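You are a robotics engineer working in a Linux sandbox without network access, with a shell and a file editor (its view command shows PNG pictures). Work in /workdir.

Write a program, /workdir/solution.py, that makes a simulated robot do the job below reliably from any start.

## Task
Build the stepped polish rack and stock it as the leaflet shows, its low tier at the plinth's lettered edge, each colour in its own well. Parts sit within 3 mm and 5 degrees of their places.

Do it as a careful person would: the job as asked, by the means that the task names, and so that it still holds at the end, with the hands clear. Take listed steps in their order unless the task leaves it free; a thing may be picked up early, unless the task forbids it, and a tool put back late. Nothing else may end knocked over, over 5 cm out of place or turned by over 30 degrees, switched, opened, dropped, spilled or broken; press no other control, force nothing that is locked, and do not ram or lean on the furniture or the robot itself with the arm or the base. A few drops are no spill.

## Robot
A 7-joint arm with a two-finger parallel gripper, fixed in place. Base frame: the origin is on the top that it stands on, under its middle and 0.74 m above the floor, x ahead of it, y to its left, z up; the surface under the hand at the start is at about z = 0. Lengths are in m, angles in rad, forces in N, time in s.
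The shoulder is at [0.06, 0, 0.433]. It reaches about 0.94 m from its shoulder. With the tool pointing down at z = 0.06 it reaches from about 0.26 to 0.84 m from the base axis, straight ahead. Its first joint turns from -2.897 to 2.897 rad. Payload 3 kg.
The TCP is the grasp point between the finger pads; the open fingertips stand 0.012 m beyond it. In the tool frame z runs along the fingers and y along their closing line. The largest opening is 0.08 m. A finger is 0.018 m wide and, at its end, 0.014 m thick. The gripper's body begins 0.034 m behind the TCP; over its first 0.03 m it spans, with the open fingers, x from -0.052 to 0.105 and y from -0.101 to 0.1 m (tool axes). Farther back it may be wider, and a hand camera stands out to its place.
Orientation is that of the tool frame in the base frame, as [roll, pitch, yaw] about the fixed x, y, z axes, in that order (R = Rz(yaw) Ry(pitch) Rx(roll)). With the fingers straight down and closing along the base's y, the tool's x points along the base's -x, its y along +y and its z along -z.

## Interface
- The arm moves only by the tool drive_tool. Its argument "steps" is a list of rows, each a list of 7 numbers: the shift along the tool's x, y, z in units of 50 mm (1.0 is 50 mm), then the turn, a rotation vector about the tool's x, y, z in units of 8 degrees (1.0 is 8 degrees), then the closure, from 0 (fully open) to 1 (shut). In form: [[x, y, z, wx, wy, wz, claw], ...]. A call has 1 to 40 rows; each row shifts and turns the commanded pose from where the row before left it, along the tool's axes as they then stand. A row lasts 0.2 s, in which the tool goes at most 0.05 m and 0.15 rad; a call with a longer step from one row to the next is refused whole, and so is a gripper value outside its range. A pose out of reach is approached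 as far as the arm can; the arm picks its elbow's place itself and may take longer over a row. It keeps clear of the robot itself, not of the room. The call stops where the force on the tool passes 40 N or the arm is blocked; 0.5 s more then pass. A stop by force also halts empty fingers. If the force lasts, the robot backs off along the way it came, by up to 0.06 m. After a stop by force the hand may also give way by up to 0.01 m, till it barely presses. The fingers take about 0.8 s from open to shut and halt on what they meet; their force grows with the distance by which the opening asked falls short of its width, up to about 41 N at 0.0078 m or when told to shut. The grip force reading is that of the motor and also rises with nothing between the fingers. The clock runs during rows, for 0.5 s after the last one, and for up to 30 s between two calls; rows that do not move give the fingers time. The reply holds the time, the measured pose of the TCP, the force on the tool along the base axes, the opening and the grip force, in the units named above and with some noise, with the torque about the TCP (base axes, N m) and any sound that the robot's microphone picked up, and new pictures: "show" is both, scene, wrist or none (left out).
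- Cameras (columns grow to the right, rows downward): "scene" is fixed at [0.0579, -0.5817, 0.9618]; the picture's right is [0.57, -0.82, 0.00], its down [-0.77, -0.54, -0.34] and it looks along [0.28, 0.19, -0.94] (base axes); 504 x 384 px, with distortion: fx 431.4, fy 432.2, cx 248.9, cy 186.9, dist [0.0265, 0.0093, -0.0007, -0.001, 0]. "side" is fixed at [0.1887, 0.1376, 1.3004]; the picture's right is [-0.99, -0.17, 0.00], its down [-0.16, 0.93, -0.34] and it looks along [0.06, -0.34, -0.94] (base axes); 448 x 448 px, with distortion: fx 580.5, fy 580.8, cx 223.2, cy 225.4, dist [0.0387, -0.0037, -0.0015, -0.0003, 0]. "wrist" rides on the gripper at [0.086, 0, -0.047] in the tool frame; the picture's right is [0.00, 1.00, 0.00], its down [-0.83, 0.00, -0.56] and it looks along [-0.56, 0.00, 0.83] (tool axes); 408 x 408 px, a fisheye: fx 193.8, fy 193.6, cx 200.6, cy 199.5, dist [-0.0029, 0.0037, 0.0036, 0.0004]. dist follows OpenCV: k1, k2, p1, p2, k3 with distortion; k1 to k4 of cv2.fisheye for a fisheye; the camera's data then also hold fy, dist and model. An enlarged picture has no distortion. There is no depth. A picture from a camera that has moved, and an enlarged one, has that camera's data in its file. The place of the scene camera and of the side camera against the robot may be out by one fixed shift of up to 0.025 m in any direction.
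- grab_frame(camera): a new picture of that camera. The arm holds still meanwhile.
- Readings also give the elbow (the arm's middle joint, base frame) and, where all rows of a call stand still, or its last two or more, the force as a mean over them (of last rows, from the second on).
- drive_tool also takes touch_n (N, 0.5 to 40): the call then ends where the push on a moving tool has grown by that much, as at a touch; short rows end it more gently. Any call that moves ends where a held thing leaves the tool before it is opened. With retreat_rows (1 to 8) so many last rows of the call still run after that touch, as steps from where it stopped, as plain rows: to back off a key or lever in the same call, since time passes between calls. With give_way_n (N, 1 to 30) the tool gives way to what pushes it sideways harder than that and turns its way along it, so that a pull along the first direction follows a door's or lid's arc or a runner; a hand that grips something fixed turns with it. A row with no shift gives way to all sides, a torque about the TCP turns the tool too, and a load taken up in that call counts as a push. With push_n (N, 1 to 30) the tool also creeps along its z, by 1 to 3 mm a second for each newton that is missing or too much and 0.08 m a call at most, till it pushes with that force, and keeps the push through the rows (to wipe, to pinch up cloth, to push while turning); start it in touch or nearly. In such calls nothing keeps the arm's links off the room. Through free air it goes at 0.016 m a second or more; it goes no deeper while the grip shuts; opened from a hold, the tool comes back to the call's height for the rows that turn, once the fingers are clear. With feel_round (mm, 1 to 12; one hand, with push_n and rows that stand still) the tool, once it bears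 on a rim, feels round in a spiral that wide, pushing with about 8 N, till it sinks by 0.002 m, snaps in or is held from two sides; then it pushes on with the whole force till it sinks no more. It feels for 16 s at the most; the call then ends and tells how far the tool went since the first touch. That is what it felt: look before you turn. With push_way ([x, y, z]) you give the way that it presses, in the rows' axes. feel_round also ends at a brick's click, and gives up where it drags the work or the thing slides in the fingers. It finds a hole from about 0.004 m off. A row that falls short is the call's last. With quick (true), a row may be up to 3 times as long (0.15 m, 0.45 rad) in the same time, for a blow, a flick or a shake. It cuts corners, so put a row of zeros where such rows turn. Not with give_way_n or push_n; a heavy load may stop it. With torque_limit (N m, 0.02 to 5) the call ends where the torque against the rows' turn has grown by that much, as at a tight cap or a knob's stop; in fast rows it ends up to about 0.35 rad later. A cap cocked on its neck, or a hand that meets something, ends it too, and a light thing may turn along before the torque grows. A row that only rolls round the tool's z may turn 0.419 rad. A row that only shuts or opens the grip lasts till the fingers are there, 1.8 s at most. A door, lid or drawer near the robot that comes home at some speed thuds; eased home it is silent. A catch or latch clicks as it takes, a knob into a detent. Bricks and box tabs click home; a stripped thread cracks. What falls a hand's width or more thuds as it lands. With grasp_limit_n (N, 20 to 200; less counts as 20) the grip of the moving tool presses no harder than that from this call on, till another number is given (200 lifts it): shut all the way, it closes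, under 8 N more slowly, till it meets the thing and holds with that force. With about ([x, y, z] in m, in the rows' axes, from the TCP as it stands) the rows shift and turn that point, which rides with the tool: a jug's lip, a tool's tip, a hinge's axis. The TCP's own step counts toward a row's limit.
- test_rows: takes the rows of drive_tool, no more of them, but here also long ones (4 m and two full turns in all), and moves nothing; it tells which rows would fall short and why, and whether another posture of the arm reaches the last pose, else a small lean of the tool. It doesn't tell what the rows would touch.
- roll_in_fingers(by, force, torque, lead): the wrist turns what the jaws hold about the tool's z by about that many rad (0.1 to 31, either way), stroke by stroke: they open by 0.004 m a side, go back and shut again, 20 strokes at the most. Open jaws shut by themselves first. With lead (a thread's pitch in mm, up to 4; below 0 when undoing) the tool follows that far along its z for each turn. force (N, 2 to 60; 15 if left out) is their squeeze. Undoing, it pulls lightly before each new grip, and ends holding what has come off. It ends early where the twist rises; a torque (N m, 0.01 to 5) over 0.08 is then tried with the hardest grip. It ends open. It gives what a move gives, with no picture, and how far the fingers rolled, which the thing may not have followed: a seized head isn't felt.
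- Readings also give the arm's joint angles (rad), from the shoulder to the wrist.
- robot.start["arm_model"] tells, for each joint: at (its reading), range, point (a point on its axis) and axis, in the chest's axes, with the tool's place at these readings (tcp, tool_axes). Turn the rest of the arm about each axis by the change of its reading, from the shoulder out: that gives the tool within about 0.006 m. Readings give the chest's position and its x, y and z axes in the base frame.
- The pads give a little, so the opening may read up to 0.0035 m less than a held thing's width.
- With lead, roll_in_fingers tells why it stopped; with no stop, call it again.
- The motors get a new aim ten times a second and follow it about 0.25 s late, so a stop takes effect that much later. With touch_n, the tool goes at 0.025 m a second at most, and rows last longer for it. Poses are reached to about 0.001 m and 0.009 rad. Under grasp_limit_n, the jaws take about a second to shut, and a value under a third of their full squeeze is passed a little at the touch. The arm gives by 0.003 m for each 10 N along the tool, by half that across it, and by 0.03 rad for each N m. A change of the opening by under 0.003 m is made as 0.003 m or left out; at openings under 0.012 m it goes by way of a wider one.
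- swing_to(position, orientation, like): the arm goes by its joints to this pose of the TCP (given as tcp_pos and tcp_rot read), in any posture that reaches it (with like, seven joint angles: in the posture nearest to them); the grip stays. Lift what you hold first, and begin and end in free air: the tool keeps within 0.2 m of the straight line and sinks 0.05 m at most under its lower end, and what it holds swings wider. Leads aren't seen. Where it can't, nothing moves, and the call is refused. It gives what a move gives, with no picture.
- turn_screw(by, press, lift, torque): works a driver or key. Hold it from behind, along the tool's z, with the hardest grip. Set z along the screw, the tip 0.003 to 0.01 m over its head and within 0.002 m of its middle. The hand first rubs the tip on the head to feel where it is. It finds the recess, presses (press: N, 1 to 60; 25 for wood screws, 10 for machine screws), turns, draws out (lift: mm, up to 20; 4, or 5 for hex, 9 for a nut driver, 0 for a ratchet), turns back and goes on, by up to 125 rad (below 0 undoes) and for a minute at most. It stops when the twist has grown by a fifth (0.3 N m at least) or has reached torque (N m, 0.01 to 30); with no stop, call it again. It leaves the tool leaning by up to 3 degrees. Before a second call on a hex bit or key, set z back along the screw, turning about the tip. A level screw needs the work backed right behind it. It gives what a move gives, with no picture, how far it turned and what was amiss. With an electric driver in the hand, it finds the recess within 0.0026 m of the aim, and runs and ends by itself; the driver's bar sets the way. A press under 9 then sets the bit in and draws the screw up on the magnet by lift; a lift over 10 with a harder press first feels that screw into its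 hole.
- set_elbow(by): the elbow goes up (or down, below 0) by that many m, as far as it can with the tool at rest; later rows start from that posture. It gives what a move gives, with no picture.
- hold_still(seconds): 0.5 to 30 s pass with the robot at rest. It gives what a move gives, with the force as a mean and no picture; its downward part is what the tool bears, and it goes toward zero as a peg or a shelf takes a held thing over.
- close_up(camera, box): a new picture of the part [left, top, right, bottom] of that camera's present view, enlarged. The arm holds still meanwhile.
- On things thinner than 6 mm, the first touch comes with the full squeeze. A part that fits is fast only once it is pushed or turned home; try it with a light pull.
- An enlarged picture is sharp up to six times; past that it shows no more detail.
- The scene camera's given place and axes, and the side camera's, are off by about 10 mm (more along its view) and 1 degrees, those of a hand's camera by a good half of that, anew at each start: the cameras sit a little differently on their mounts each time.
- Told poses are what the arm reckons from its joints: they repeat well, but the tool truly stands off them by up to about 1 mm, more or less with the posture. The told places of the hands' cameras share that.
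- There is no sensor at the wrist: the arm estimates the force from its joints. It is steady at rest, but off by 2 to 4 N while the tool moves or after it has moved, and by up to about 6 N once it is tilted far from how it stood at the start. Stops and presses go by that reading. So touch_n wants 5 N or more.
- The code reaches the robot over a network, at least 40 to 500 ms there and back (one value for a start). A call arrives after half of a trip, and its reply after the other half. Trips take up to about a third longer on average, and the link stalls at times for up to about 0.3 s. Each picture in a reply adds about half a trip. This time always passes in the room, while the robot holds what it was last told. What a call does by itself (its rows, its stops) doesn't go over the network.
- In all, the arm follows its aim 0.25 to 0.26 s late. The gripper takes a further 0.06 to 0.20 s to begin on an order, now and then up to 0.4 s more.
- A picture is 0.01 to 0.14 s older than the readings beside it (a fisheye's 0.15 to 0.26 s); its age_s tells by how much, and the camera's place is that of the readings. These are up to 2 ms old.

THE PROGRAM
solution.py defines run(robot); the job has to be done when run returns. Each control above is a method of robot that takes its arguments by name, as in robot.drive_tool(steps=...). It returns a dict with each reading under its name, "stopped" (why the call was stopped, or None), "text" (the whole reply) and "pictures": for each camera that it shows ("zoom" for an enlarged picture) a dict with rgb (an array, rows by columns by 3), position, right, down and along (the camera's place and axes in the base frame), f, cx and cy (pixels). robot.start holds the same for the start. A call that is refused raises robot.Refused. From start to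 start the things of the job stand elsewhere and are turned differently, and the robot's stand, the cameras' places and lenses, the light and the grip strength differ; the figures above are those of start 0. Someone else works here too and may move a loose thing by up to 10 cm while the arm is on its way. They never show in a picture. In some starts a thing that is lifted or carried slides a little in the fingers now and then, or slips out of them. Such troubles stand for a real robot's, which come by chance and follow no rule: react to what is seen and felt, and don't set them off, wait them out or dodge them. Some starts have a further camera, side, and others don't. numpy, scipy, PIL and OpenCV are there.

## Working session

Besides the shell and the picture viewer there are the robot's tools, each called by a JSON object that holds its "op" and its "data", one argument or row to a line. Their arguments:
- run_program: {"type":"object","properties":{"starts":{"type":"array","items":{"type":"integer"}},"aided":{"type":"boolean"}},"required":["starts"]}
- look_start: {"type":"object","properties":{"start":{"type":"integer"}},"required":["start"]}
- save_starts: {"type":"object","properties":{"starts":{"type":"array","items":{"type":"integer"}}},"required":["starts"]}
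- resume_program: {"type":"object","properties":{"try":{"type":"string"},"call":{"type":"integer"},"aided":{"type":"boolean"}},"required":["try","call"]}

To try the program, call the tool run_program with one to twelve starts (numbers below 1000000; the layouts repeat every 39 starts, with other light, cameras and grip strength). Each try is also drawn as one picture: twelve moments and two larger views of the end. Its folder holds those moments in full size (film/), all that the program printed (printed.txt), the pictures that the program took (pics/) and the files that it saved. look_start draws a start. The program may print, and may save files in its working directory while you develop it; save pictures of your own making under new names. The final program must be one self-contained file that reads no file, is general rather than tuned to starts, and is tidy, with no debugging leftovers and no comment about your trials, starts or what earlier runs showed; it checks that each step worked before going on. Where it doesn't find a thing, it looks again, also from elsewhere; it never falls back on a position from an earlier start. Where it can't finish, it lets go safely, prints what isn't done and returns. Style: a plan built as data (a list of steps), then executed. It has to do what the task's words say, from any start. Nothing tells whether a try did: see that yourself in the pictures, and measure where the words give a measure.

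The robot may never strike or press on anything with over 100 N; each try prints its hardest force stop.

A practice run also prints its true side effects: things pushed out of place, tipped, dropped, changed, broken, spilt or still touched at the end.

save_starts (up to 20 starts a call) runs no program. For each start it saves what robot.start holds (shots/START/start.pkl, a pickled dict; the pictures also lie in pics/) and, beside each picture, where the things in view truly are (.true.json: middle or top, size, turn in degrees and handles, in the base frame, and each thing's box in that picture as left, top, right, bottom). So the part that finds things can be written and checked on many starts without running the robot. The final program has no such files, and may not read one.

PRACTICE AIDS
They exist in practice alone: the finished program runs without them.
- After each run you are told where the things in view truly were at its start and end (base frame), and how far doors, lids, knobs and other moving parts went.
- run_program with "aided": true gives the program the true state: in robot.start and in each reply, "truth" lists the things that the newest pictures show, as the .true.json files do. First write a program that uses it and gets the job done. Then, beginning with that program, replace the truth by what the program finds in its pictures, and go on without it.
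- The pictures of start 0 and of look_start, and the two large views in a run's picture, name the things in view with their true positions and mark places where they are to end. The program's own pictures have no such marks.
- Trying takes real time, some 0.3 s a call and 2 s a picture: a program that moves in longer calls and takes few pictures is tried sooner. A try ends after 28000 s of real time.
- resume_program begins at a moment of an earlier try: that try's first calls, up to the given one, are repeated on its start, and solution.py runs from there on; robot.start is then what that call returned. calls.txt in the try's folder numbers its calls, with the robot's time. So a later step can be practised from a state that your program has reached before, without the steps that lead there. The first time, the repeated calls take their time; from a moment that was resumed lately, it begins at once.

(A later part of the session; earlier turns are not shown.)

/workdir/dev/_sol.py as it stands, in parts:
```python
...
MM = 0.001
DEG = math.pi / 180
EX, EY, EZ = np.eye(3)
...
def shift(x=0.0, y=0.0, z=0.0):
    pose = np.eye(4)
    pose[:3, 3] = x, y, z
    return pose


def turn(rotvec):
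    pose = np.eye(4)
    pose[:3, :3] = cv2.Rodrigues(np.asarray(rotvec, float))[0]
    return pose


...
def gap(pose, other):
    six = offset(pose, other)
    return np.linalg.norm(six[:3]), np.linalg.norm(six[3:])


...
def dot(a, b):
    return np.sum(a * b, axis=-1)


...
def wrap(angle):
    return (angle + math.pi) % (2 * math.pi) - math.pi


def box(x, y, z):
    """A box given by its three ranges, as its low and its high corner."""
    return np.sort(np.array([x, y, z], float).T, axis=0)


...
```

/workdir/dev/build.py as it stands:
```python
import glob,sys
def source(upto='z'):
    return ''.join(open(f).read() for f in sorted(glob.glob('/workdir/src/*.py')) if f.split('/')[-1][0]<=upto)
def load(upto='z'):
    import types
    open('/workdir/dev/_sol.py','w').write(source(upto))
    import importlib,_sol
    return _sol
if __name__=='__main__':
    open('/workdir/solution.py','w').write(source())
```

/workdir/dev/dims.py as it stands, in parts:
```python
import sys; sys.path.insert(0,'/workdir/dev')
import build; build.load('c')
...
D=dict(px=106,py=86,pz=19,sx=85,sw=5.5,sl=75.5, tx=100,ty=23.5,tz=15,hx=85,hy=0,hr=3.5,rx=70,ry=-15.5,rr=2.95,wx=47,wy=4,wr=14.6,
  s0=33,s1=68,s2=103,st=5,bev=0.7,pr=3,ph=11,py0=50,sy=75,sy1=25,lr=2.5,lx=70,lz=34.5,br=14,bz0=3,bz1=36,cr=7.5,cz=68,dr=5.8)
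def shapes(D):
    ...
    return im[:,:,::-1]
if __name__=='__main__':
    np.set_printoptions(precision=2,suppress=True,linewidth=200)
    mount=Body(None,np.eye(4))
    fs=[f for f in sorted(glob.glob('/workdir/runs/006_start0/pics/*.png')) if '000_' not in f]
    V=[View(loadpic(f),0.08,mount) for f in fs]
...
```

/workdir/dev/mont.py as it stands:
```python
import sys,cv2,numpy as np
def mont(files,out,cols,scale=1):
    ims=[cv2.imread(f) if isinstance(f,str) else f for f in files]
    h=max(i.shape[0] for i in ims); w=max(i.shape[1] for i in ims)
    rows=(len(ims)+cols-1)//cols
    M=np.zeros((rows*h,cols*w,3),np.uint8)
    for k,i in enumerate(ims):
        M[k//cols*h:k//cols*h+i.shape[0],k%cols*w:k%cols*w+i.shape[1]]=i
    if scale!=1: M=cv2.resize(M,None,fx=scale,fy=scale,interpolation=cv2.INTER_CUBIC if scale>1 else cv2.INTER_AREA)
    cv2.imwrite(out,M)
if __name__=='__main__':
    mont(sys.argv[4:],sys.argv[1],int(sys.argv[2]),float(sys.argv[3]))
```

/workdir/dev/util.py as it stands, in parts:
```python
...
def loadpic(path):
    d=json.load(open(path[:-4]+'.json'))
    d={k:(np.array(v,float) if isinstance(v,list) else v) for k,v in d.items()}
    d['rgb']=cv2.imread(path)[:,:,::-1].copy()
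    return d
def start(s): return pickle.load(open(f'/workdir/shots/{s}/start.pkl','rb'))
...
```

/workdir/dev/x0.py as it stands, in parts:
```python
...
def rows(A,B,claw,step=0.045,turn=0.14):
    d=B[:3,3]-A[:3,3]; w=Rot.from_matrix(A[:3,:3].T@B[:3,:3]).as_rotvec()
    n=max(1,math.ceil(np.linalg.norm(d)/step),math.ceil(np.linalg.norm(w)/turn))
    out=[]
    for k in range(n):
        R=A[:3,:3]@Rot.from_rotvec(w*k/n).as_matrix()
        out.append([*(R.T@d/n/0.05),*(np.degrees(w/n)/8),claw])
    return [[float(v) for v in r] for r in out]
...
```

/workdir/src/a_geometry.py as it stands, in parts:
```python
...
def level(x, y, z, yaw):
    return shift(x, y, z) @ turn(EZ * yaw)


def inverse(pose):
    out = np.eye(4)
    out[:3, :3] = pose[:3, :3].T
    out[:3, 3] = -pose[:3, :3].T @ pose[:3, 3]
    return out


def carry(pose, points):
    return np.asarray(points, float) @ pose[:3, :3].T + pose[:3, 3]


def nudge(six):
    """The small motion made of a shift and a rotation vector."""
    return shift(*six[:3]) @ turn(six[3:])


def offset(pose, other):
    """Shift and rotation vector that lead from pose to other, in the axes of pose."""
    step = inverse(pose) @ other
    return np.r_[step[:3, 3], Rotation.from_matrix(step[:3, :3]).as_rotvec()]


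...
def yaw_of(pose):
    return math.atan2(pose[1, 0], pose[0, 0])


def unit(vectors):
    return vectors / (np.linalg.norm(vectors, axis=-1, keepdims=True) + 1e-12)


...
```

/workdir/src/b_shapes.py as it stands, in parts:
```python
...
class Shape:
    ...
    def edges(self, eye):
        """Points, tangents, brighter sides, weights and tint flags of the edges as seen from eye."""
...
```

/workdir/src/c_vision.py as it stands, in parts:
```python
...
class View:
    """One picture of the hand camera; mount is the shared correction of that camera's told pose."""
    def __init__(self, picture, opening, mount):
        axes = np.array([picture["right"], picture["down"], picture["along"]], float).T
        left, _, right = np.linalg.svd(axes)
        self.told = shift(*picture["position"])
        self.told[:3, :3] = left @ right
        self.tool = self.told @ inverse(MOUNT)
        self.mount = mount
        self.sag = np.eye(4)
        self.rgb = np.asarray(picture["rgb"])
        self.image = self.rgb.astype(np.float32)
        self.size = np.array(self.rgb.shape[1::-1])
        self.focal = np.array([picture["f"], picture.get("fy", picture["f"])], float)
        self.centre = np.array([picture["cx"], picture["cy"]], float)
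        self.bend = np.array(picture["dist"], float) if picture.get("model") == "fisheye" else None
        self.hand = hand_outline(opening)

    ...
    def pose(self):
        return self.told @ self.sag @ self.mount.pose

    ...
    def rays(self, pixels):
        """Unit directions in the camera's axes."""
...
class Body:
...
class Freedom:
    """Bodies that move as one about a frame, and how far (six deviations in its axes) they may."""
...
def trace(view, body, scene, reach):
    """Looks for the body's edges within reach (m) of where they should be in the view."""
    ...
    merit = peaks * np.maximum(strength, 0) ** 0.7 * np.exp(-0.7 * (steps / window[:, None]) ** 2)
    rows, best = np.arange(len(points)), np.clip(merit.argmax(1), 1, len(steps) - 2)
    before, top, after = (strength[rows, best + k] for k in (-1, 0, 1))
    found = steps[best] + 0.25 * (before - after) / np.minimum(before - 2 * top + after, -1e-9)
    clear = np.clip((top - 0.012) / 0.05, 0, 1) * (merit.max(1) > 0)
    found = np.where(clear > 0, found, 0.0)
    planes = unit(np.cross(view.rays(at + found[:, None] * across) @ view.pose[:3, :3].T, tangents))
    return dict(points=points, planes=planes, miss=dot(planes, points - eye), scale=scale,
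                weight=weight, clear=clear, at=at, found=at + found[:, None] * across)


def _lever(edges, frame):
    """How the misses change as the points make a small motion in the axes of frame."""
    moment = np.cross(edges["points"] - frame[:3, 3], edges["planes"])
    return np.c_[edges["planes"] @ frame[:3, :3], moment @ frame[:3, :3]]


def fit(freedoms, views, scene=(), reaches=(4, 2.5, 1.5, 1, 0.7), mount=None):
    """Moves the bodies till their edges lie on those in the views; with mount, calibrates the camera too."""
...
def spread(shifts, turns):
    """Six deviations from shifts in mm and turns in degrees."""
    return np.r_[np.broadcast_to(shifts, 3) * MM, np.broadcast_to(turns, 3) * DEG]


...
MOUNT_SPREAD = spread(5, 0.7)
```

View /workdir/view/a.png

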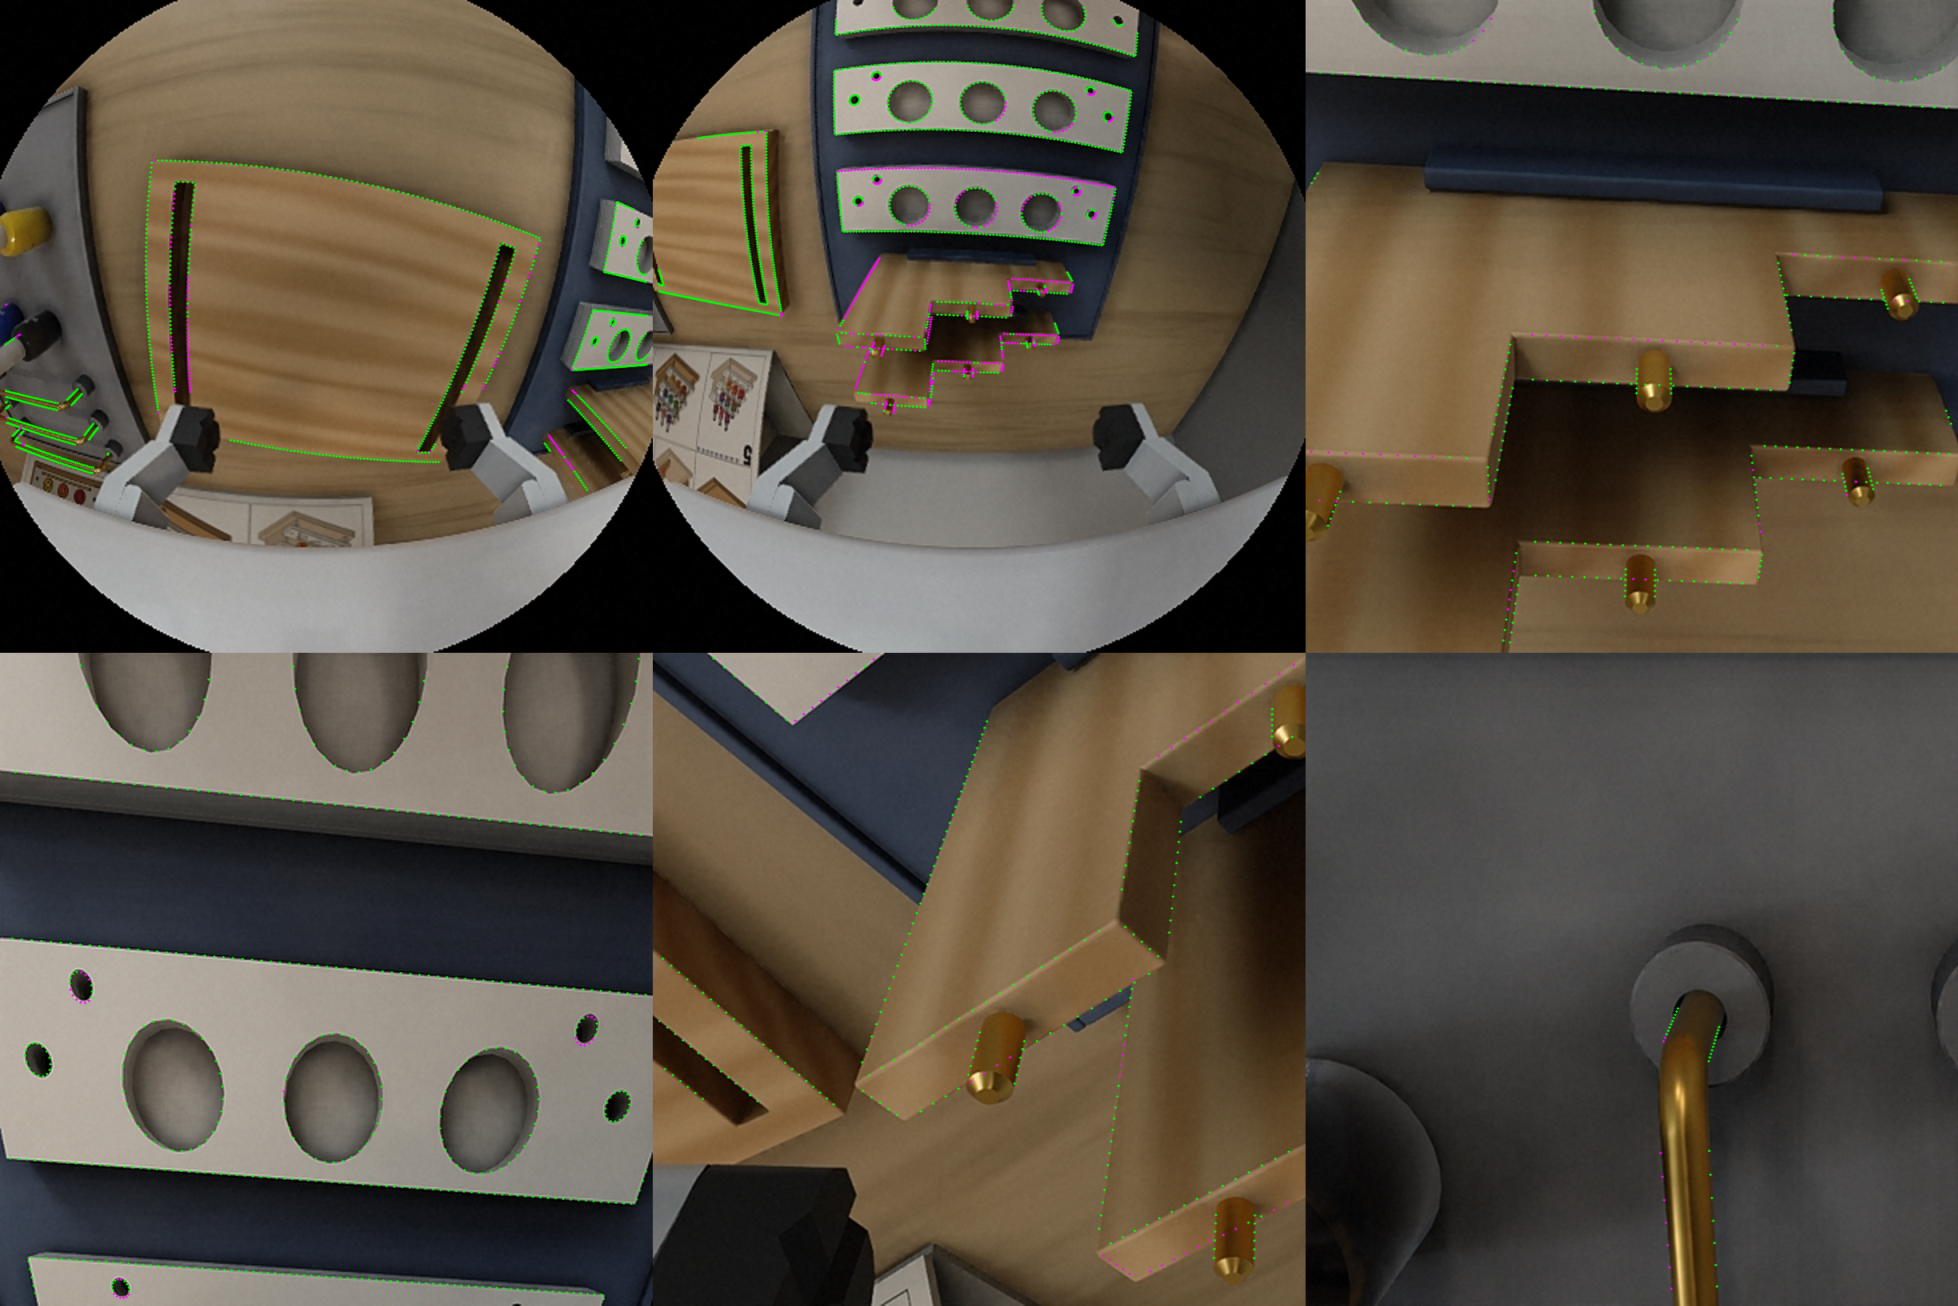

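```bash
cd /workdir; python3 - <<'E'
s=open('src/c_vision.py').read()
s=s.replace("weight=weight, clear=clear, at=at, found=at + found[:, None] * across)","weight=weight, clear=clear, at=at, found=at + found[:, None] * across, keep=keep)")
open('src/c_vision.py','w').write(s)
E
cat > dev/dims2.py <<'E'
import sys; sys.path.insert(0,'/workdir/dev')
from dims import *
np.set_printoptions(precision=2,suppress=True,linewidth=200)
def refine(V,B,mount,D,free,shapes,rounds=3,zfree=0.2):
    st=[]
    for v in V:
        if not any(gap(v.told,g[0].told)[0]<MM for g in st): st.append([w for w in V if gap(v.told,w.told)[0]<MM])
    for it in range(rounds):
        S=shapes(D)
        for b in B: b.shape=S[b.shape.name]
        T=[(i,v,trace(v,b,B,1*MM)) for i,b in enumerate(B) for v in V]; T=[t for t in T if t[2] is not None]
        n=len(free)+6*len(B)+6*len(st)+6+6
        def res(D2,pix):
            S2=shapes(D2); out=[]
            for i,v,e in T:
                b=B[i]; eye=v.pose[:3,3]; p,t,*_=S2[b.shape.name].edges(carry(inverse(b.pose),eye))
                p=carry(b.pose,p[e['keep']]); t=t[e['keep']]@b.pose[:3,:3].T
                o=pix[:3] if v.bend is not None else pix[3:]
                u=v.centre+(e['found']+o[:2]-v.centre)*(1+o[2]/200)
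                pl=unit(np.cross(v.rays(u)@v.pose[:3,:3].T,t)); out.append(dot(pl,p-eye))
            return np.concatenate(out)
        r0=res(D,np.zeros(6)); J=np.zeros((len(r0),n))
        for k,key in enumerate(free): J[:,k]=(res({**D,key:D[key]+1e-4},np.zeros(6))-r0)/1e-4
        for k in range(6): J[:,n-6+k]=(res(D,np.eye(6)[k]*.01)-r0)/.01
        o=0
        for i,v,e in T:
            m=len(e['miss']); a=len(free)+6*i; J[o:o+m,a:a+6]=_sol._lever(e,B[i].pose)
            a=len(free)+6*len(B)+6*next(k for k,g in enumerate(st) if v in g); J[o:o+m,a:a+6]=J[o:o+m,n-12:n-6]=-_sol._lever(e,v.pose); o+=m
        sc,w,c=(np.concatenate([t[2][k] for t in T]) for k in ('scale','weight','clear'))
        noise=np.hypot(.3/sc,.04*MM)
        sig=np.concatenate([np.full(len(free),1.0)]+[spread((5,5,zfree),(.02,.02,3))]*len(B)+[spread(.5,.1)]*len(st)+[MOUNT_SPREAD,[1,1,1,1,1,1e-3]])
        mv=np.concatenate([np.zeros(len(free)+6*len(B))]+[offset(np.eye(4),g[0].sag) for g in st]+[np.zeros(12)])
        x=np.zeros(n)
        for _ in range(6):
            W=.15*w*c/noise**2/(1+((r0+J@x)/(2*noise))**2)**2
            H=(J.T*W)@J+np.diag(sig**-2.); x=-np.linalg.solve(H,(J.T*W)@r0+mv*sig**-2.)
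        sd=np.sqrt(np.diag(np.linalg.inv(H)))
        for k,key in enumerate(free): D[key]+=x[k]
        y=x[len(free):].reshape(-1,6)
        for b,s in zip(B,y): b.pose=b.pose@nudge(s)
        for g,s in zip(st,y[len(B):]):
            for v in g: v.sag=v.sag@nudge(s)
        mount.pose=mount.pose@nudge(y[-2])
        for v in V:
            o=y[-1][:3] if v.bend is not None else y[-1][3:]
            v.centre=v.centre-o[:2]; v.focal=v.focal/(1+o[2]/200)
        print('pix',y[-1],'rms',np.median(np.abs((r0+J@x)*sc)))
    print({k:f'{D[k]:.2f}±{sd[i]:.2f}' for i,k in enumerate(free)}); print('mount',offset(np.eye(4),mount.pose)*1000)
    for b in B: print(b.shape.name,b.place*1000,round(yaw_of(b.pose)/DEG,2))
    for g in st: print(offset(np.eye(4),g[0].sag)*1000)
if __name__=='__main__':
    mount=Body(None,np.eye(4))
    fs=[f for f in sorted(glob.glob('/workdir/runs/006_start0/pics/*.png')) if '000_' not in f]
    V=[View(loadpic(f),0.08,mount) for f in fs]
    D['ry']=-16; S=shapes(D)
    B=[Body(S['plinth'],level(.336,-.3205,0,80*DEG))]+[Body(S['tier'],level(x,y,.008,-92.4*DEG)) for x,y in ((.191,-.036),(.265,-.039),(.339,-.043))]+[Body(S['side'],level(x,y,.008,177.6*DEG)) for x,y in ((.393,-.045),(.443,-.047))]
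    B+=[Body(S['rail'],level(x,-.58,.008,-90*DEG)) for x in (.38,.415,.45)]+[Body(S['bottle'],level(x,y,.008,0)) for x,y in ((.323,-.58),(.323,-.646))]
    F=[Freedom([b],b.pose,spread((2,2,.1),(.02,.02,1))) for b in B]
    fit(F[:4],V,B,(8,8,6,4,3,2,1.5,1),mount); fit(F,V,B,(3,2,1.5,1,1,.7),mount)
    refine(V,B,mount,D,'px py pz sx sw sl tx ty hx hy hr rx ry rr wx wy wr s0 s1 s2 st pr py0 sy sy1 lr lx lz br cr cz dr'.split(),shapes,4,0.01)
E
time python3 dev/dims2.py
```

```text
Traceback (most recent call last):
  File "/workdir/dev/dims2.py", line 60, in <module>
    refine(V,B,mount,D,'px py pz sx sw sl tx ty hx hy hr rx ry rr wx wy wr s0 s1 s2 st pr py0 sy sy1 lr lx lz br cr cz dr'.split(),shapes,4,0.01)
    ~~~~~~^^^^^^^^^^^^^^^^^^^^^^^^^^^^^^^^^^^^^^^^^^^^^^^^^^^^^^^^^^^^^^^^^^^^^^^^^^^^^^^^^^^^^^^^^^^^^^^^^^^^^^^^^^^^^^^^^^^^^^^^^^^^^^^^^^^^^^^
  File "/workdir/dev/dims2.py", line 27, in refine
    m=len(e['miss']); a=len(free)+6*i; J[o:o+m,a:a+6]=_sol._lever(e,B[i].pose)
                                                      ^^^^
NameError: name '_sol' is not defined

real	0m9.447s
user	0m11.257s
sys	0m0.225s
```

```bash
cd /workdir; sed -i 's/^from dims import \*/from dims import *; import _sol/' dev/dims2.py; time python3 dev/dims2.py
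```

```text
pix [0.43 0.47 0.07 0.16 0.24 0.  ] rms 0.13975785000985105
pix [0.01 0.   0.   0.01 0.01 0.  ] rms 0.1312469077289198
pix [0. 0. 0. 0. 0. 0.] rms 0.13069942233965864
pix [0. 0. 0. 0. 0. 0.] rms 0.13062744564262452
{'px': '105.75±0.10', 'py': '85.88±0.08', 'pz': '18.62±0.08', 'sx': '84.96±0.08', 'sw': '5.42±0.02', 'sl': '75.46±0.10', 'tx': '99.97±0.10', 'ty': '23.54±0.03', 'hx': '84.90±0.09', 'hy': '-0.00±0.04', 'hr': '3.52±0.02', 'rx': '69.92±0.08', 'ry': '-15.99±0.04', 'rr': '2.82±0.03', 'wx': '46.94±0.05', 'wy': '4.01±0.02', 'wr': '14.58±0.02', 's0': '33.68±0.15', 's1': '68.81±0.11', 's2': '103.81±0.12', 'st': '5.01±0.02', 'pr': '2.92±0.02', 'py0': '49.93±0.06', 'sy': '74.82±0.08', 'sy1': '24.92±0.04', 'lr': '2.35±0.01', 'lx': '70.05±0.12', 'lz': '34.47±0.16', 'br': '13.46±0.06', 'cr': '7.55±0.04', 'cz': '68.46±0.20', 'dr': '5.95±0.03'}
mount [-3.37  4.13 -2.92 14.33  0.2  -0.81]
plinth [ 336.31 -320.51   -0.12] 79.95
tier [190.91 -36.79   7.9 ] -92.41
tier [264.8  -39.9    7.96] -92.4
tier [338.62 -42.99   7.97] -92.42
side [392.44 -45.27   8.32] 177.62
side [442.34 -47.36   8.06] 177.54
rail [ 380.78 -580.2     7.9 ] -89.94
rail [ 415.78 -580.21    7.97] -89.9
rail [ 450.84 -580.15    7.99] -89.92
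bottle [ 323.85 -580.02    8.03] 2.08
bottle [ 323.95 -646.08    8.02] 0.81
[-0.28 -0.21 -0.37 -0.22 -0.3  -2.22]
[-0.04  0.16 -0.29 -0.32 -0.09 -0.79]
[-0.23 -0.23  0.22  0.39 -0.43  0.12]
[ 0.22 -0.05  0.05  0.16 -0.19  0.43]
[ 0.    0.17  0.18 -0.86  2.1   1.49]
[-0.22  0.47  0.08  1.77  1.38  1.43]
[ 0.57 -0.15  0.02 -1.63 -1.04 -1.33]
[-0.24 -0.01 -0.1   1.04 -0.29  0.4 ]
[ 0.22 -0.15  0.22 -0.34 -1.13  0.47]
real	0m14.356s
user	0m17.078s
sys	0m0.256s
```

```bash
cd /workdir
sed -i 's/self.centre = np.array(\[picture\["cx"\], picture\["cy"\]\], float)/self.centre = np.array([picture["cx"], picture["cy"]], float) - 0.5/' src/c_vision.py
cat > src/e_arm.py <<'E'


# ---------------------------------------------------------------- the arm's geometry

SHOULDER = np.array([0.06, 0.0, 0.433])
UPPER_ARM = np.array([0.0825, 0.0, 0.316])
FOREARM = np.array([-0.0825, 0.0, 0.384])
WRIST_TO_TCP = np.array([-0.088, 0.0, 0.207])
JOINT_RANGE = np.array([[-2.862, 2.862], [-1.728, 1.728], [-2.862, 2.862], [0.105, 3.037],
                        [-2.862, 2.862], [-0.576, 3.124], [-3.648, 2.077]])
HEADROOM, HEADROOM_FROM = 0.68, 0.34

# Balls that cover the links: the joint they follow, their place from the shoulder, elbow or wrist, their radius.
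LINK_BALLS = [(1, 0, 0.055, 0, 0.07), (1, 0, -0.055, 0, 0.07), (1, 0, 0, 0.1, 0.07), (2, 0, 0, 0.19, 0.065),
              (2, 0.04, 0.02, 0.26, 0.07), (3, 0, 0.05, 0, 0.065), (3, 0, -0.05, 0, 0.065), (3, -0.06, 0, 0.07, 0.07),
              (3, -0.0825, 0, 0.14, 0.06), (4, 0, 0.05, -0.17, 0.055), (4, 0, 0.08, -0.09, 0.045), (4, 0, 0.065, 0, 0.06),
              (5, 0, -0.01, 0, 0.056), (5, -0.088, 0, -0.03, 0.055), (5, -0.088, 0, 0.03, 0.052), (5, -0.088, 0, 0.075, 0.047),
              (6, -0.045, -0.045, 0.082, 0.034)]
WRIST_BALLS = slice(9, None)
BASE_BALLS = np.array([[0.06, 0, 0.15, 0.075], [0.06, 0, 0.22, 0.065], [0.06, 0, 0.29, 0.065], [0.06, 0, 0.36, 0.075],
                       [0.06, 0, 0.433, 0.1], [-0.02, 0, 0.14, 0.08]])


def spin(axis, angles):
    """Rotation matrices about y (1) or z (2) for an array of angles."""
    a, b = (2, 0) if axis == 1 else (0, 1)
    out = np.zeros(np.shape(angles) + (3, 3))
    out[..., axis, axis] = 1
    out[..., a, a] = out[..., b, b] = np.cos(angles)
    out[..., b, a] = np.sin(angles)
    out[..., a, b] = -out[..., b, a]
    return out


def forward(joints):
    """For rows of joint angles: the tool's poses and the link balls (x, y, z, radius)."""
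    joints = np.atleast_2d(joints)
    axes = list(itertools.accumulate((spin(2 - k % 2, joints[:, k]) for k in range(7)), np.matmul))
    elbow = SHOULDER + axes[2] @ UPPER_ARM
    wrist = elbow + axes[3] @ FOREARM
    origins = [SHOULDER] * 3 + [elbow, wrist, wrist, wrist + axes[5] @ (WRIST_TO_TCP * EX)]
    balls = np.zeros((len(joints), len(LINK_BALLS), 4))
    for k, (joint, *place, radius) in enumerate(LINK_BALLS):
        balls[:, k, :3], balls[:, k, 3] = origins[joint] + axes[joint] @ place, radius
    poses = np.tile(np.eye(4), (len(joints), 1, 1))
    poses[:, :3, :3], poses[:, :3, 3] = axes[6], wrist + axes[5] @ WRIST_TO_TCP
    return poses, balls


def postures(pose):
    """All the joint angles, finely sampled, that put the tool at the pose."""
    q7 = np.arange(*JOINT_RANGE[6], 0.008)
    hand = pose[:3, :3] @ spin(2, -q7)
    span = pose[:3, 3] - hand @ WRIST_TO_TCP - SHOULDER
    upper, lower = np.linalg.norm(UPPER_ARM), np.linalg.norm(FOREARM)
    crook = math.atan2(UPPER_ARM[0], UPPER_ARM[2]) - math.atan2(FOREARM[0], FOREARM[2])
    found = []
    with np.errstate(invalid="ignore"):
        q4 = crook + np.arccos((dot(span, span) - upper ** 2 - lower ** 2) / (2 * upper * lower))
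        in_forearm = spin(1, -q4) @ UPPER_ARM + FOREARM
        in_hand = np.einsum("nij,ni->nj", hand, span)
        opening = np.arccos(in_forearm[:, 2] / np.hypot(in_hand[:, 0], in_hand[:, 2]))
        for sign in (1, -1):
            q6 = wrap(sign * opening - np.arctan2(in_hand[:, 0], in_hand[:, 2]))
            rolled = np.einsum("nij,nj->ni", spin(1, q6), in_hand) * np.sign(in_forearm[:, :1])
            q5 = np.arctan2(-rolled[:, 1], rolled[:, 0])
            arm = hand @ spin(1, -q6) @ spin(2, -q5) @ spin(1, -q4)
            for flip in (1, -1):
                found.append(np.c_[np.arctan2(flip * arm[:, 1, 2], flip * arm[:, 0, 2]), flip * np.arccos(arm[:, 2, 2]),
                                   np.arctan2(flip * arm[:, 2, 1], -flip * arm[:, 2, 0]), q4, q5, q6, q7])
    found = np.vstack(found)
    return found[((found > JOINT_RANGE[:, 0] + 0.02) & (found < JOINT_RANGE[:, 1] - 0.02)).all(1)]


def strain(joints):
    """How awkward postures are: twisted upper arm or forearm, joints near their stops."""
    room = np.minimum(joints - JOINT_RANGE[:, 0], JOINT_RANGE[:, 1] - joints)
    near_stops = np.maximum(0, 1 - room / np.array([0.4, 0.4, 0.4, 0.12, 0.4, 0.4, 0.3])) ** 2
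    swivel = np.sin(joints[..., 1]) * np.sin(joints[..., 2])
    return 3 * near_stops.sum(-1) + 0.5 * joints[..., 2] ** 2 + 4 * swivel ** 2 + 0.15 * joints[..., 4] ** 2


def follow(joints, poses):
    """The postures that the arm passes through as its tool follows the poses, or None."""
    passed = []
    for pose in poses:
        options = postures(pose)
        if not len(options):
            return None
        travel = np.linalg.norm(options - joints, axis=1)
        if travel.min() > 0.7:
            return None
        joints = options[travel.argmin()]
        passed.append(joints)
    return np.array(passed)


def between(start, end, length=0.03, angle=0.15):
    """Poses at even steps along the straight way from start (left out) to end."""
    six = offset(start, end)
    count = max(1, math.ceil(np.linalg.norm(six[:3]) / length), math.ceil(np.linalg.norm(six[3:]) / angle))
    return [start @ nudge(six * (k + 1) / count) for k in range(count)]


def aim(place, azimuth, pitch=0.0, roll=0.0):
    """The tool pointing down with its camera towards azimuth; pitch above zero lifts the camera's side."""
    return level(*place, azimuth) @ turn(EX * math.pi) @ turn(EY * pitch) @ turn(EX * roll)


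# ---------------------------------------------------------------- clearance

class Solids:
    """Boxes, each with its own pose."""

    def __init__(self, groups):
        frames = [pose @ shift(*b.mean(0)) for pose, boxes in groups for b in boxes]
        self.frames = np.array(frames).reshape(-1, 4, 4)
        self.halves = np.array([(b[1] - b[0]) / 2 for _, boxes in groups for b in boxes]).reshape(-1, 3)

    def gap_to_balls(self, balls):
        """For each row of balls, the least gap to any box."""
        local = np.einsum("mij,nkmi->nkmj", self.frames[:, :3, :3], balls[:, :, None, :3] - self.frames[:, :3, 3])
        beyond = np.abs(local) - self.halves
        gaps = np.linalg.norm(np.maximum(beyond, 0), axis=3) + np.minimum(beyond.max(3), 0)
        return (gaps - balls[:, :, None, 3]).min((1, 2), initial=1.0)

    def gap_to(self, others, pose, ample=0.05):
        """The least gap, by separating axes and at most ample, to other boxes carried by pose."""
        theirs = pose @ others.frames
        apart = theirs[None, :, :3, 3] - self.frames[:, None, :3, 3]
        beyond = np.abs(np.einsum("mij,mni->mnj", self.frames[:, :3, :3], apart)) - self.halves[:, None]
        mine, other = np.nonzero(beyond.max(2) - np.linalg.norm(others.halves, axis=1) < ample)
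        a, b = self.frames[mine, :3, :3].transpose(0, 2, 1), theirs[other, :3, :3].transpose(0, 2, 1)
        axes = unit(np.concatenate([a, b, np.cross(a[:, :, None], b[:, None]).reshape(-1, 9, 3)], 1))
        extent = (np.abs(axes @ a.transpose(0, 2, 1)) @ self.halves[mine, :, None]
                  + np.abs(axes @ b.transpose(0, 2, 1)) @ others.halves[other, :, None])[..., 0]
        gaps = np.where(dot(axes, axes) > 0.5, np.abs(dot(axes, apart[mine, other, None])) - extent, -1.0)
        return gaps.max(1).min(initial=ample)


PALM = [box((-0.024, 0.024), (-0.102, 0.102), (-0.064, -0.034)), box((-0.034, 0.034), (-0.104, 0.104), (-0.1, -0.058)),
        box((0.066, 0.106), (-0.018, 0.018), (-0.068, -0.034)), box((0.02, 0.09), (-0.012, 0.012), (-0.095, -0.055))]
STAND = [box((-0.2, 0.165), (-0.145, 0.215), (0.06, 0.102)), box((-0.13, 0.13), (-0.11, 0.15), (0, 0.07)),
         box((-0.195, -0.105), (0.115, 0.205), (0.1, 1.5))]
TABLE = [box((-1.5, 1.5), (-1.5, 1.5), (-0.2, 0))]


def fingers(opening):
    return [box((-half, half), (sign * opening / 2, sign * (opening / 2 + thick)), along) for sign in (1, -1)
            for half, thick, along in ((0.009, 0.0145, (-0.006, 0.012)), (0.01, 0.02, (-0.018, -0.006)), (0.011, 0.027, (-0.034, -0.018)))]


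def arm_gap(joints, surroundings):
    """For rows of joint angles, the least gap of the links to the surroundings, the headroom and the arm's base."""
    poses, balls = forward(joints)
    out = np.linalg.norm(balls[..., :2] - SHOULDER[:2], axis=2) + balls[..., 3]
    overhead = np.maximum(HEADROOM - balls[..., 2] - balls[..., 3], HEADROOM_FROM - out).min(1)
    wrist = balls[:, WRIST_BALLS, None]
    to_base = (np.linalg.norm(wrist[..., :3] - BASE_BALLS[:, :3], axis=3) - wrist[..., 3] - BASE_BALLS[:, 3]).min((1, 2))
    base = np.concatenate([np.einsum("nij,nki->nkj", poses[:, :3, :3], BASE_BALLS[:, :3] - poses[:, None, :3, 3]),
                           np.broadcast_to(BASE_BALLS[:, 3:], (len(poses), len(BASE_BALLS), 1))], 2)
    palm_to_base = Solids([(np.eye(4), PALM)]).gap_to_balls(base)
    return np.minimum.reduce([surroundings.gap_to_balls(balls), overhead, to_base, palm_to_base])
E
cat > dev/t4.py <<'E'
import sys; sys.path.insert(0,'/workdir/dev')
import build; build.load('e')
from _sol import *; from util import start
import time
np.set_printoptions(precision=3,suppress=True,linewidth=200)
W=Solids([(np.eye(4),STAND+TABLE)])
for s in range(0,40,6):
    d=start(s); v=View(d['pictures']['wrist'],.08,Body(None,np.eye(4))); q=np.array(d['joint angles'])
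    T,b=forward(q); t=time.time(); P=postures(T[0]); t=time.time()-t
    print(offset(v.tool,T[0])*1000,len(P),np.abs(forward(P)[0]-T[0]).max(),np.linalg.norm(P-q,axis=1).min(),P[strain(P).argmin()],q,round(t,4),arm_gap(q,W))
print(arm_gap(np.array([[-1.431, -0.658, 1.653, 2.878, 1.377, 0.667, -1.07],[-1.524, -0.648, 1.731, 2.819, 1.351, 0.656, -0.34]]),W))
H=Solids([(np.eye(4),PALM+fingers(.076))])
for y in (-0.09,0,0.06,.16,.25):
  for az in (0,180):
    for pitch in (0,10,20,30,40):
        T=aim((.185,y,.028),az*DEG,pitch*DEG*(-1 if az==0 else 1)); P=postures(T)
        if not len(P): print(y,az,pitch,'none'); continue
        g=arm_gap(P,W); c=strain(P)+100*np.maximum(0,.02-g); k=c.argmin(); print(y,az,pitch,P[k],round(c[k],2),round(g[k],3),round(Solids([(np.eye(4),STAND)]).gap_to(H,T),3))
E
python3 dev/t4.py
```

```text
[ 0.346  0.451  0.318 -2.171  0.457 -2.475] 445 2.6612928169782862e-15 5.5739652465210414e-14 [-0.326 -0.051 -0.035  2.632 -0.003  0.56  -0.36 ] [-0.326 -0.051 -0.035  2.632 -0.003  0.56  -0.36 ] 0.0013 [0.03]
[ 0.381 -0.225  0.376  1.024  1.443  0.172] 441 2.179246366695864e-15 0.003979068476656827 [-0.318 -0.09   0.023  2.629  0.003  0.604 -0.296] [ 0.731 -0.175 -1.058  2.623 -0.264  0.623 -0.103] 0.0009 [0.05]
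[-0.204  0.075 -0.397 -0.751 -1.867  0.64 ] 412 1.2952963354684321e-15 0.022325963208364427 [-0.503  0.098 -0.007  2.468  0.002  0.576 -0.512] [-0.456  0.098 -0.054  2.468  0.01   0.576 -0.518] 0.0009 [0.02]
[ 0.17  -0.323  0.087  0.479 -0.857  2.828] 305 1.0271731382127669e-15 0.013005987775884765 [-1.711 -0.106  0.007  2.45   0.001  0.796 -1.704] [-1.702 -0.106 -0.002  2.45   0.     0.796 -1.703] 0.0008 [0.021]
[ 0.59  -0.432  0.202  0.228  2.262  1.425] 441 1.479813992698309e-15 0.01868985123744651 [-0.275 -0.12   0.014  2.624  0.003  0.638 -0.264] [ 0.422 -0.155 -0.702  2.621 -0.166  0.646 -0.141] 0.0008 [0.051]
[ 1.093  0.251  0.487  1.075  2.116 -1.447] 366 1.599198204416119e-15 2.943718669744618e-14 [ 0.981  0.159 -0.012  2.389  0.004  0.595  0.968] [ 0.941  0.159  0.028  2.389 -0.007  0.595  0.976] 0.0008 [0.002]
[ 0.065  0.19   0.202  0.288  0.298 -1.921] 445 1.5585514649696375e-14 0.4143063620253155 [-0.934  0.007  0.286  2.606 -0.004  0.529 -0.648] [-0.641  0.007 -0.007  2.606  0.     0.529 -0.651] 0.0008 [0.02]
[0.024 0.023]
-0.09 0 0 [ 0.421  0.788 -0.412  2.831  2.528  0.516  0.672] 5.16 -0.017 -0.014
-0.09 0 10 [-1.033  0.69   0.115  2.757 -2.305  0.29  -1.744] 2.51 0.003 -0.003
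-0.09 0 20 [-0.162  0.802  0.046  2.631  2.204 -0.094  0.824] 0.74 0.02 0.008
-0.09 0 30 [-0.692  0.653 -0.009  2.8   -1.27   0.338 -2.52 ] 1.0 0.012 0.016
-0.09 0 40 [-0.544  0.662 -0.004  2.772 -0.828  0.468 -2.808] 1.02 0.011 0.023
-0.09 180 0 [ 0.679  0.869 -0.506  2.866  2.472  0.639 -2.24 ] 2.16 0.014 -0.036
-0.09 180 10 [ 0.585  0.842 -0.427  2.805  2.205  0.452 -2.024] 2.0 0.012 -0.029
-0.09 180 20 [-0.029  0.778 -0.007  2.709  1.934 -0.008 -1.968] 1.1 0.015 -0.019
-0.09 180 30 [ 0.666  0.877 -0.464  2.785  1.397  0.488 -1.248] 0.92 0.02 -0.012
-0.09 180 40 [ 0.637  0.888 -0.493  2.747  1.014  0.578 -0.952] 0.82 0.021 -0.006
0 0 0 [ 1.319  0.865 -0.44   2.909  2.585  0.66   1.48 ] 5.52 -0.017 -0.014
0 0 10 [-1.034  0.794  0.357  2.848 -2.271  0.496 -1.544] 2.77 0.003 -0.003
0 0 20 [ 0.046  0.812  0.148  2.611  2.516 -0.086  0.8  ] 1.22 0.018 0.008
0 0 30 [ 0.     0.674  0.001  2.962  0.003  0.03  -3.144] 1.55 0.009 0.016
0 0 40 [ 0.002  0.67  -0.     2.863  0.003  0.307 -3.144] 1.06 0.009 0.023
0 180 0 [ 1.317  0.864 -0.44   2.909  2.585  0.659 -1.664] 6.88 -0.031 -0.036
0 180 10 [ 0.651  0.742 -0.172  2.788  2.403  0.302 -1.928] 5.54 -0.026 -0.029
0 180 20 [ 0.505  0.734 -0.048  2.788  1.9    0.197 -1.472] 4.71 -0.022 -0.019
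0 180 30 [-0.115  0.684 -0.091  2.921 -0.679  0.068  0.488] 3.27 -0.012 -0.012
0 180 40 [-0.     0.67   0.     2.863 -0.     0.307  0.   ] 2.37 -0.004 -0.006
0.06 0 0 [-0.752  0.831  0.438  2.875 -2.551  0.598 -0.952] 2.78 0.008 -0.014
0.06 0 10 [-0.74   0.833  0.404  2.829 -2.24   0.477 -1.248] 2.08 0.011 -0.003
0.06 0 20 [ 0.086  0.806 -0.071  2.628 -2.331 -0.084 -0.792] 0.83 0.02 0.008
0.06 0 30 [-0.892  0.904  0.512  2.797 -1.493  0.618 -1.952] 1.06 0.024 0.016
0.06 0 40 [-0.785  0.891  0.501  2.752 -1.116  0.655 -2.208] 0.87 0.021 0.023
0.06 180 0 [ 1.637  0.827 -0.435  2.874  2.553  0.593 -1.304] 4.59 -0.01 -0.036
0.06 180 10 [ 0.935  0.708 -0.139  2.778  2.347  0.308 -1.56 ] 3.92 -0.011 -0.029
0.06 180 20 [ 0.738  0.691 -0.02   2.788  1.849  0.25  -1.168] 3.23 -0.007 -0.019
0.06 180 30 [-0.036  0.693  0.075  2.921 -0.526  0.061  0.568] 1.96 0.001 -0.012
0.06 180 40 [ 0.213  0.667  0.105  2.832  0.42   0.343 -0.128] 1.27 0.008 -0.006
0.16 0 0 [ 0.128  0.728  0.342  2.711 -2.428  0.348 -0.296] 2.28 0.009 -0.014
0.16 0 10 [-0.399  0.901  0.547  2.744 -2.05   0.477 -1.   ] 1.45 0.021 -0.003
0.16 0 20 [ 0.46   0.805 -0.067  2.573 -2.014 -0.204 -0.744] 0.63 0.02 0.008
0.16 0 30 [-0.355  0.883  0.48   2.736 -1.19   0.358 -1.816] 0.84 0.02 0.016
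0.16 0 40 [-0.354  0.892  0.523  2.709 -0.745  0.462 -2.192] 0.84 0.02 0.023
0.16 180 0 [ 1.686  0.727 -0.341  2.711  2.428  0.347 -1.032] 2.28 0.009 -0.036
0.16 180 10 [ 1.104  0.662 -0.003  2.671  2.182  0.193 -1.096] 1.63 0.011 -0.029
0.16 180 20 [ 1.044  0.634 -0.017  2.725  1.668  0.309 -0.672] 0.8 0.016 -0.019
0.16 180 30 [ 0.894  0.628 -0.004  2.727  1.262  0.423 -0.416] 0.48 0.018 -0.012
0.16 180 40 [-0.357  0.893  0.524  2.709 -0.748  0.463  0.952] 0.83 0.02 -0.006
0.25 0 0 [-0.137  0.944  0.705  2.647 -2.037  0.628 -0.688] 1.97 0.021 -0.014
0.25 0 10 [ 0.603  0.737  0.49   2.756  0.751 -0.259 -2.872] 1.47 0.013 -0.003
0.25 0 20 [ 1.168  0.623  0.002  2.613  1.428  0.323 -3.416] 0.59 0.019 0.008
0.25 0 30 [ 1.042  0.628  0.002  2.593  1.171  0.487 -3.288] 0.45 0.018 0.016
0.25 0 40 [-0.079  0.911  0.597  2.6   -0.404  0.422 -2.24 ] 1.0 0.02 0.023
0.25 180 0 [ 1.799  0.727 -0.332  2.572  2.101  0.254 -0.568] 2.08 0.008 -0.014
0.25 180 10 [ 1.289  0.649 -0.002  2.58   1.793  0.173 -0.512] 1.14 0.013 -0.003
0.25 180 20 [ 1.152  0.623  0.015  2.613  1.422  0.314 -0.272] 0.46 0.018 0.008
0.25 180 30 [ 1.034  0.628  0.008  2.593  1.167  0.483 -0.144] 0.46 0.017 0.016
0.25 180 40 [-0.08   0.912  0.598  2.6   -0.407  0.423  0.904] 0.99 0.02 0.017
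```

```bash
cd /workdir; cat > solution.py <<'E'
import sys; sys.path.insert(0,'/workdir/dev')
import build; build.load('e')
from _sol import *
from x0 import rows,pose
np.set_printoptions(precision=2,suppress=True,linewidth=200)
M=Body(None,np.eye(4))
def run(robot):
    W=Solids([(np.eye(4),STAND+TABLE)])
    def swing(T):
        P=postures(T); c=strain(P)+100*np.maximum(0,.015-arm_gap(P,W)); q=P[c.argmin()]
        r=robot.swing_to(position=T[:3,3].tolist(),orientation=Rotation.from_matrix(T[:3,:3]).as_euler('xyz').tolist(),like=q.tolist())
        print('swing',r['clock'],r['stopped'],q,np.array(r['joint angles'])-q,offset(T,pose(r))*1000); return r
    def cam(T,tag):
        p=robot.close_up(camera='wrist',box=[190,190,200,200])['pictures']['zoom']; print('  cam',tag,offset(T,View(p,.08,M).tool)*1000)
    def drive(rw,T,tag,**kw):
        r=robot.drive_tool(steps=rw,**kw); print('  drive',tag,r['clock'],offset(T,pose(r))*1000,r['force'],np.array(r['joint angles']),r['stopped']); return r
    Z=[[0,0,0,0,0,0,0]]
    for T in (aim((.33,-.32,.2),math.pi),aim((.33,-.32,.2),1.0,.1,.2)):
        swing(T); cam(T,'after swing')
        for i in range(2):
            r=robot.hold_still(seconds=0.5); print('  hold',offset(T,pose(r))*1000,r['force']); cam(T,'held')
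        drive(Z*2,T,'zero'); cam(T,'zero')
        drive(Z*2,T,'zero'); cam(T,'zero')
        B=T@shift(0,0,.1); drive(rows(T,B,0),B,'down'); cam(B,'down'); robot.hold_still(seconds=1); cam(B,'held')
        for six in ([.0003,0,0,0,0,0],[0,.0003,0,0,0,0],[0,0,0,0,0,.003],[0,0,0,0,0,-.003],[0,0,0,0,.003,0],[-.0003,-.0003,0,0,0,0]):
            C=B@nudge(np.array(six)); drive(rows(B,C,0)+Z,C,str(six)); cam(C,''); B=C
        C=B@shift(0,0,.02); drive(rows(B,C,0,.005),C,'touch',touch_n=6); cam(C,'')
        B=T; drive(rows(C,B,0),B,'up'); cam(B,'')
E
```

```text
(no output)
```

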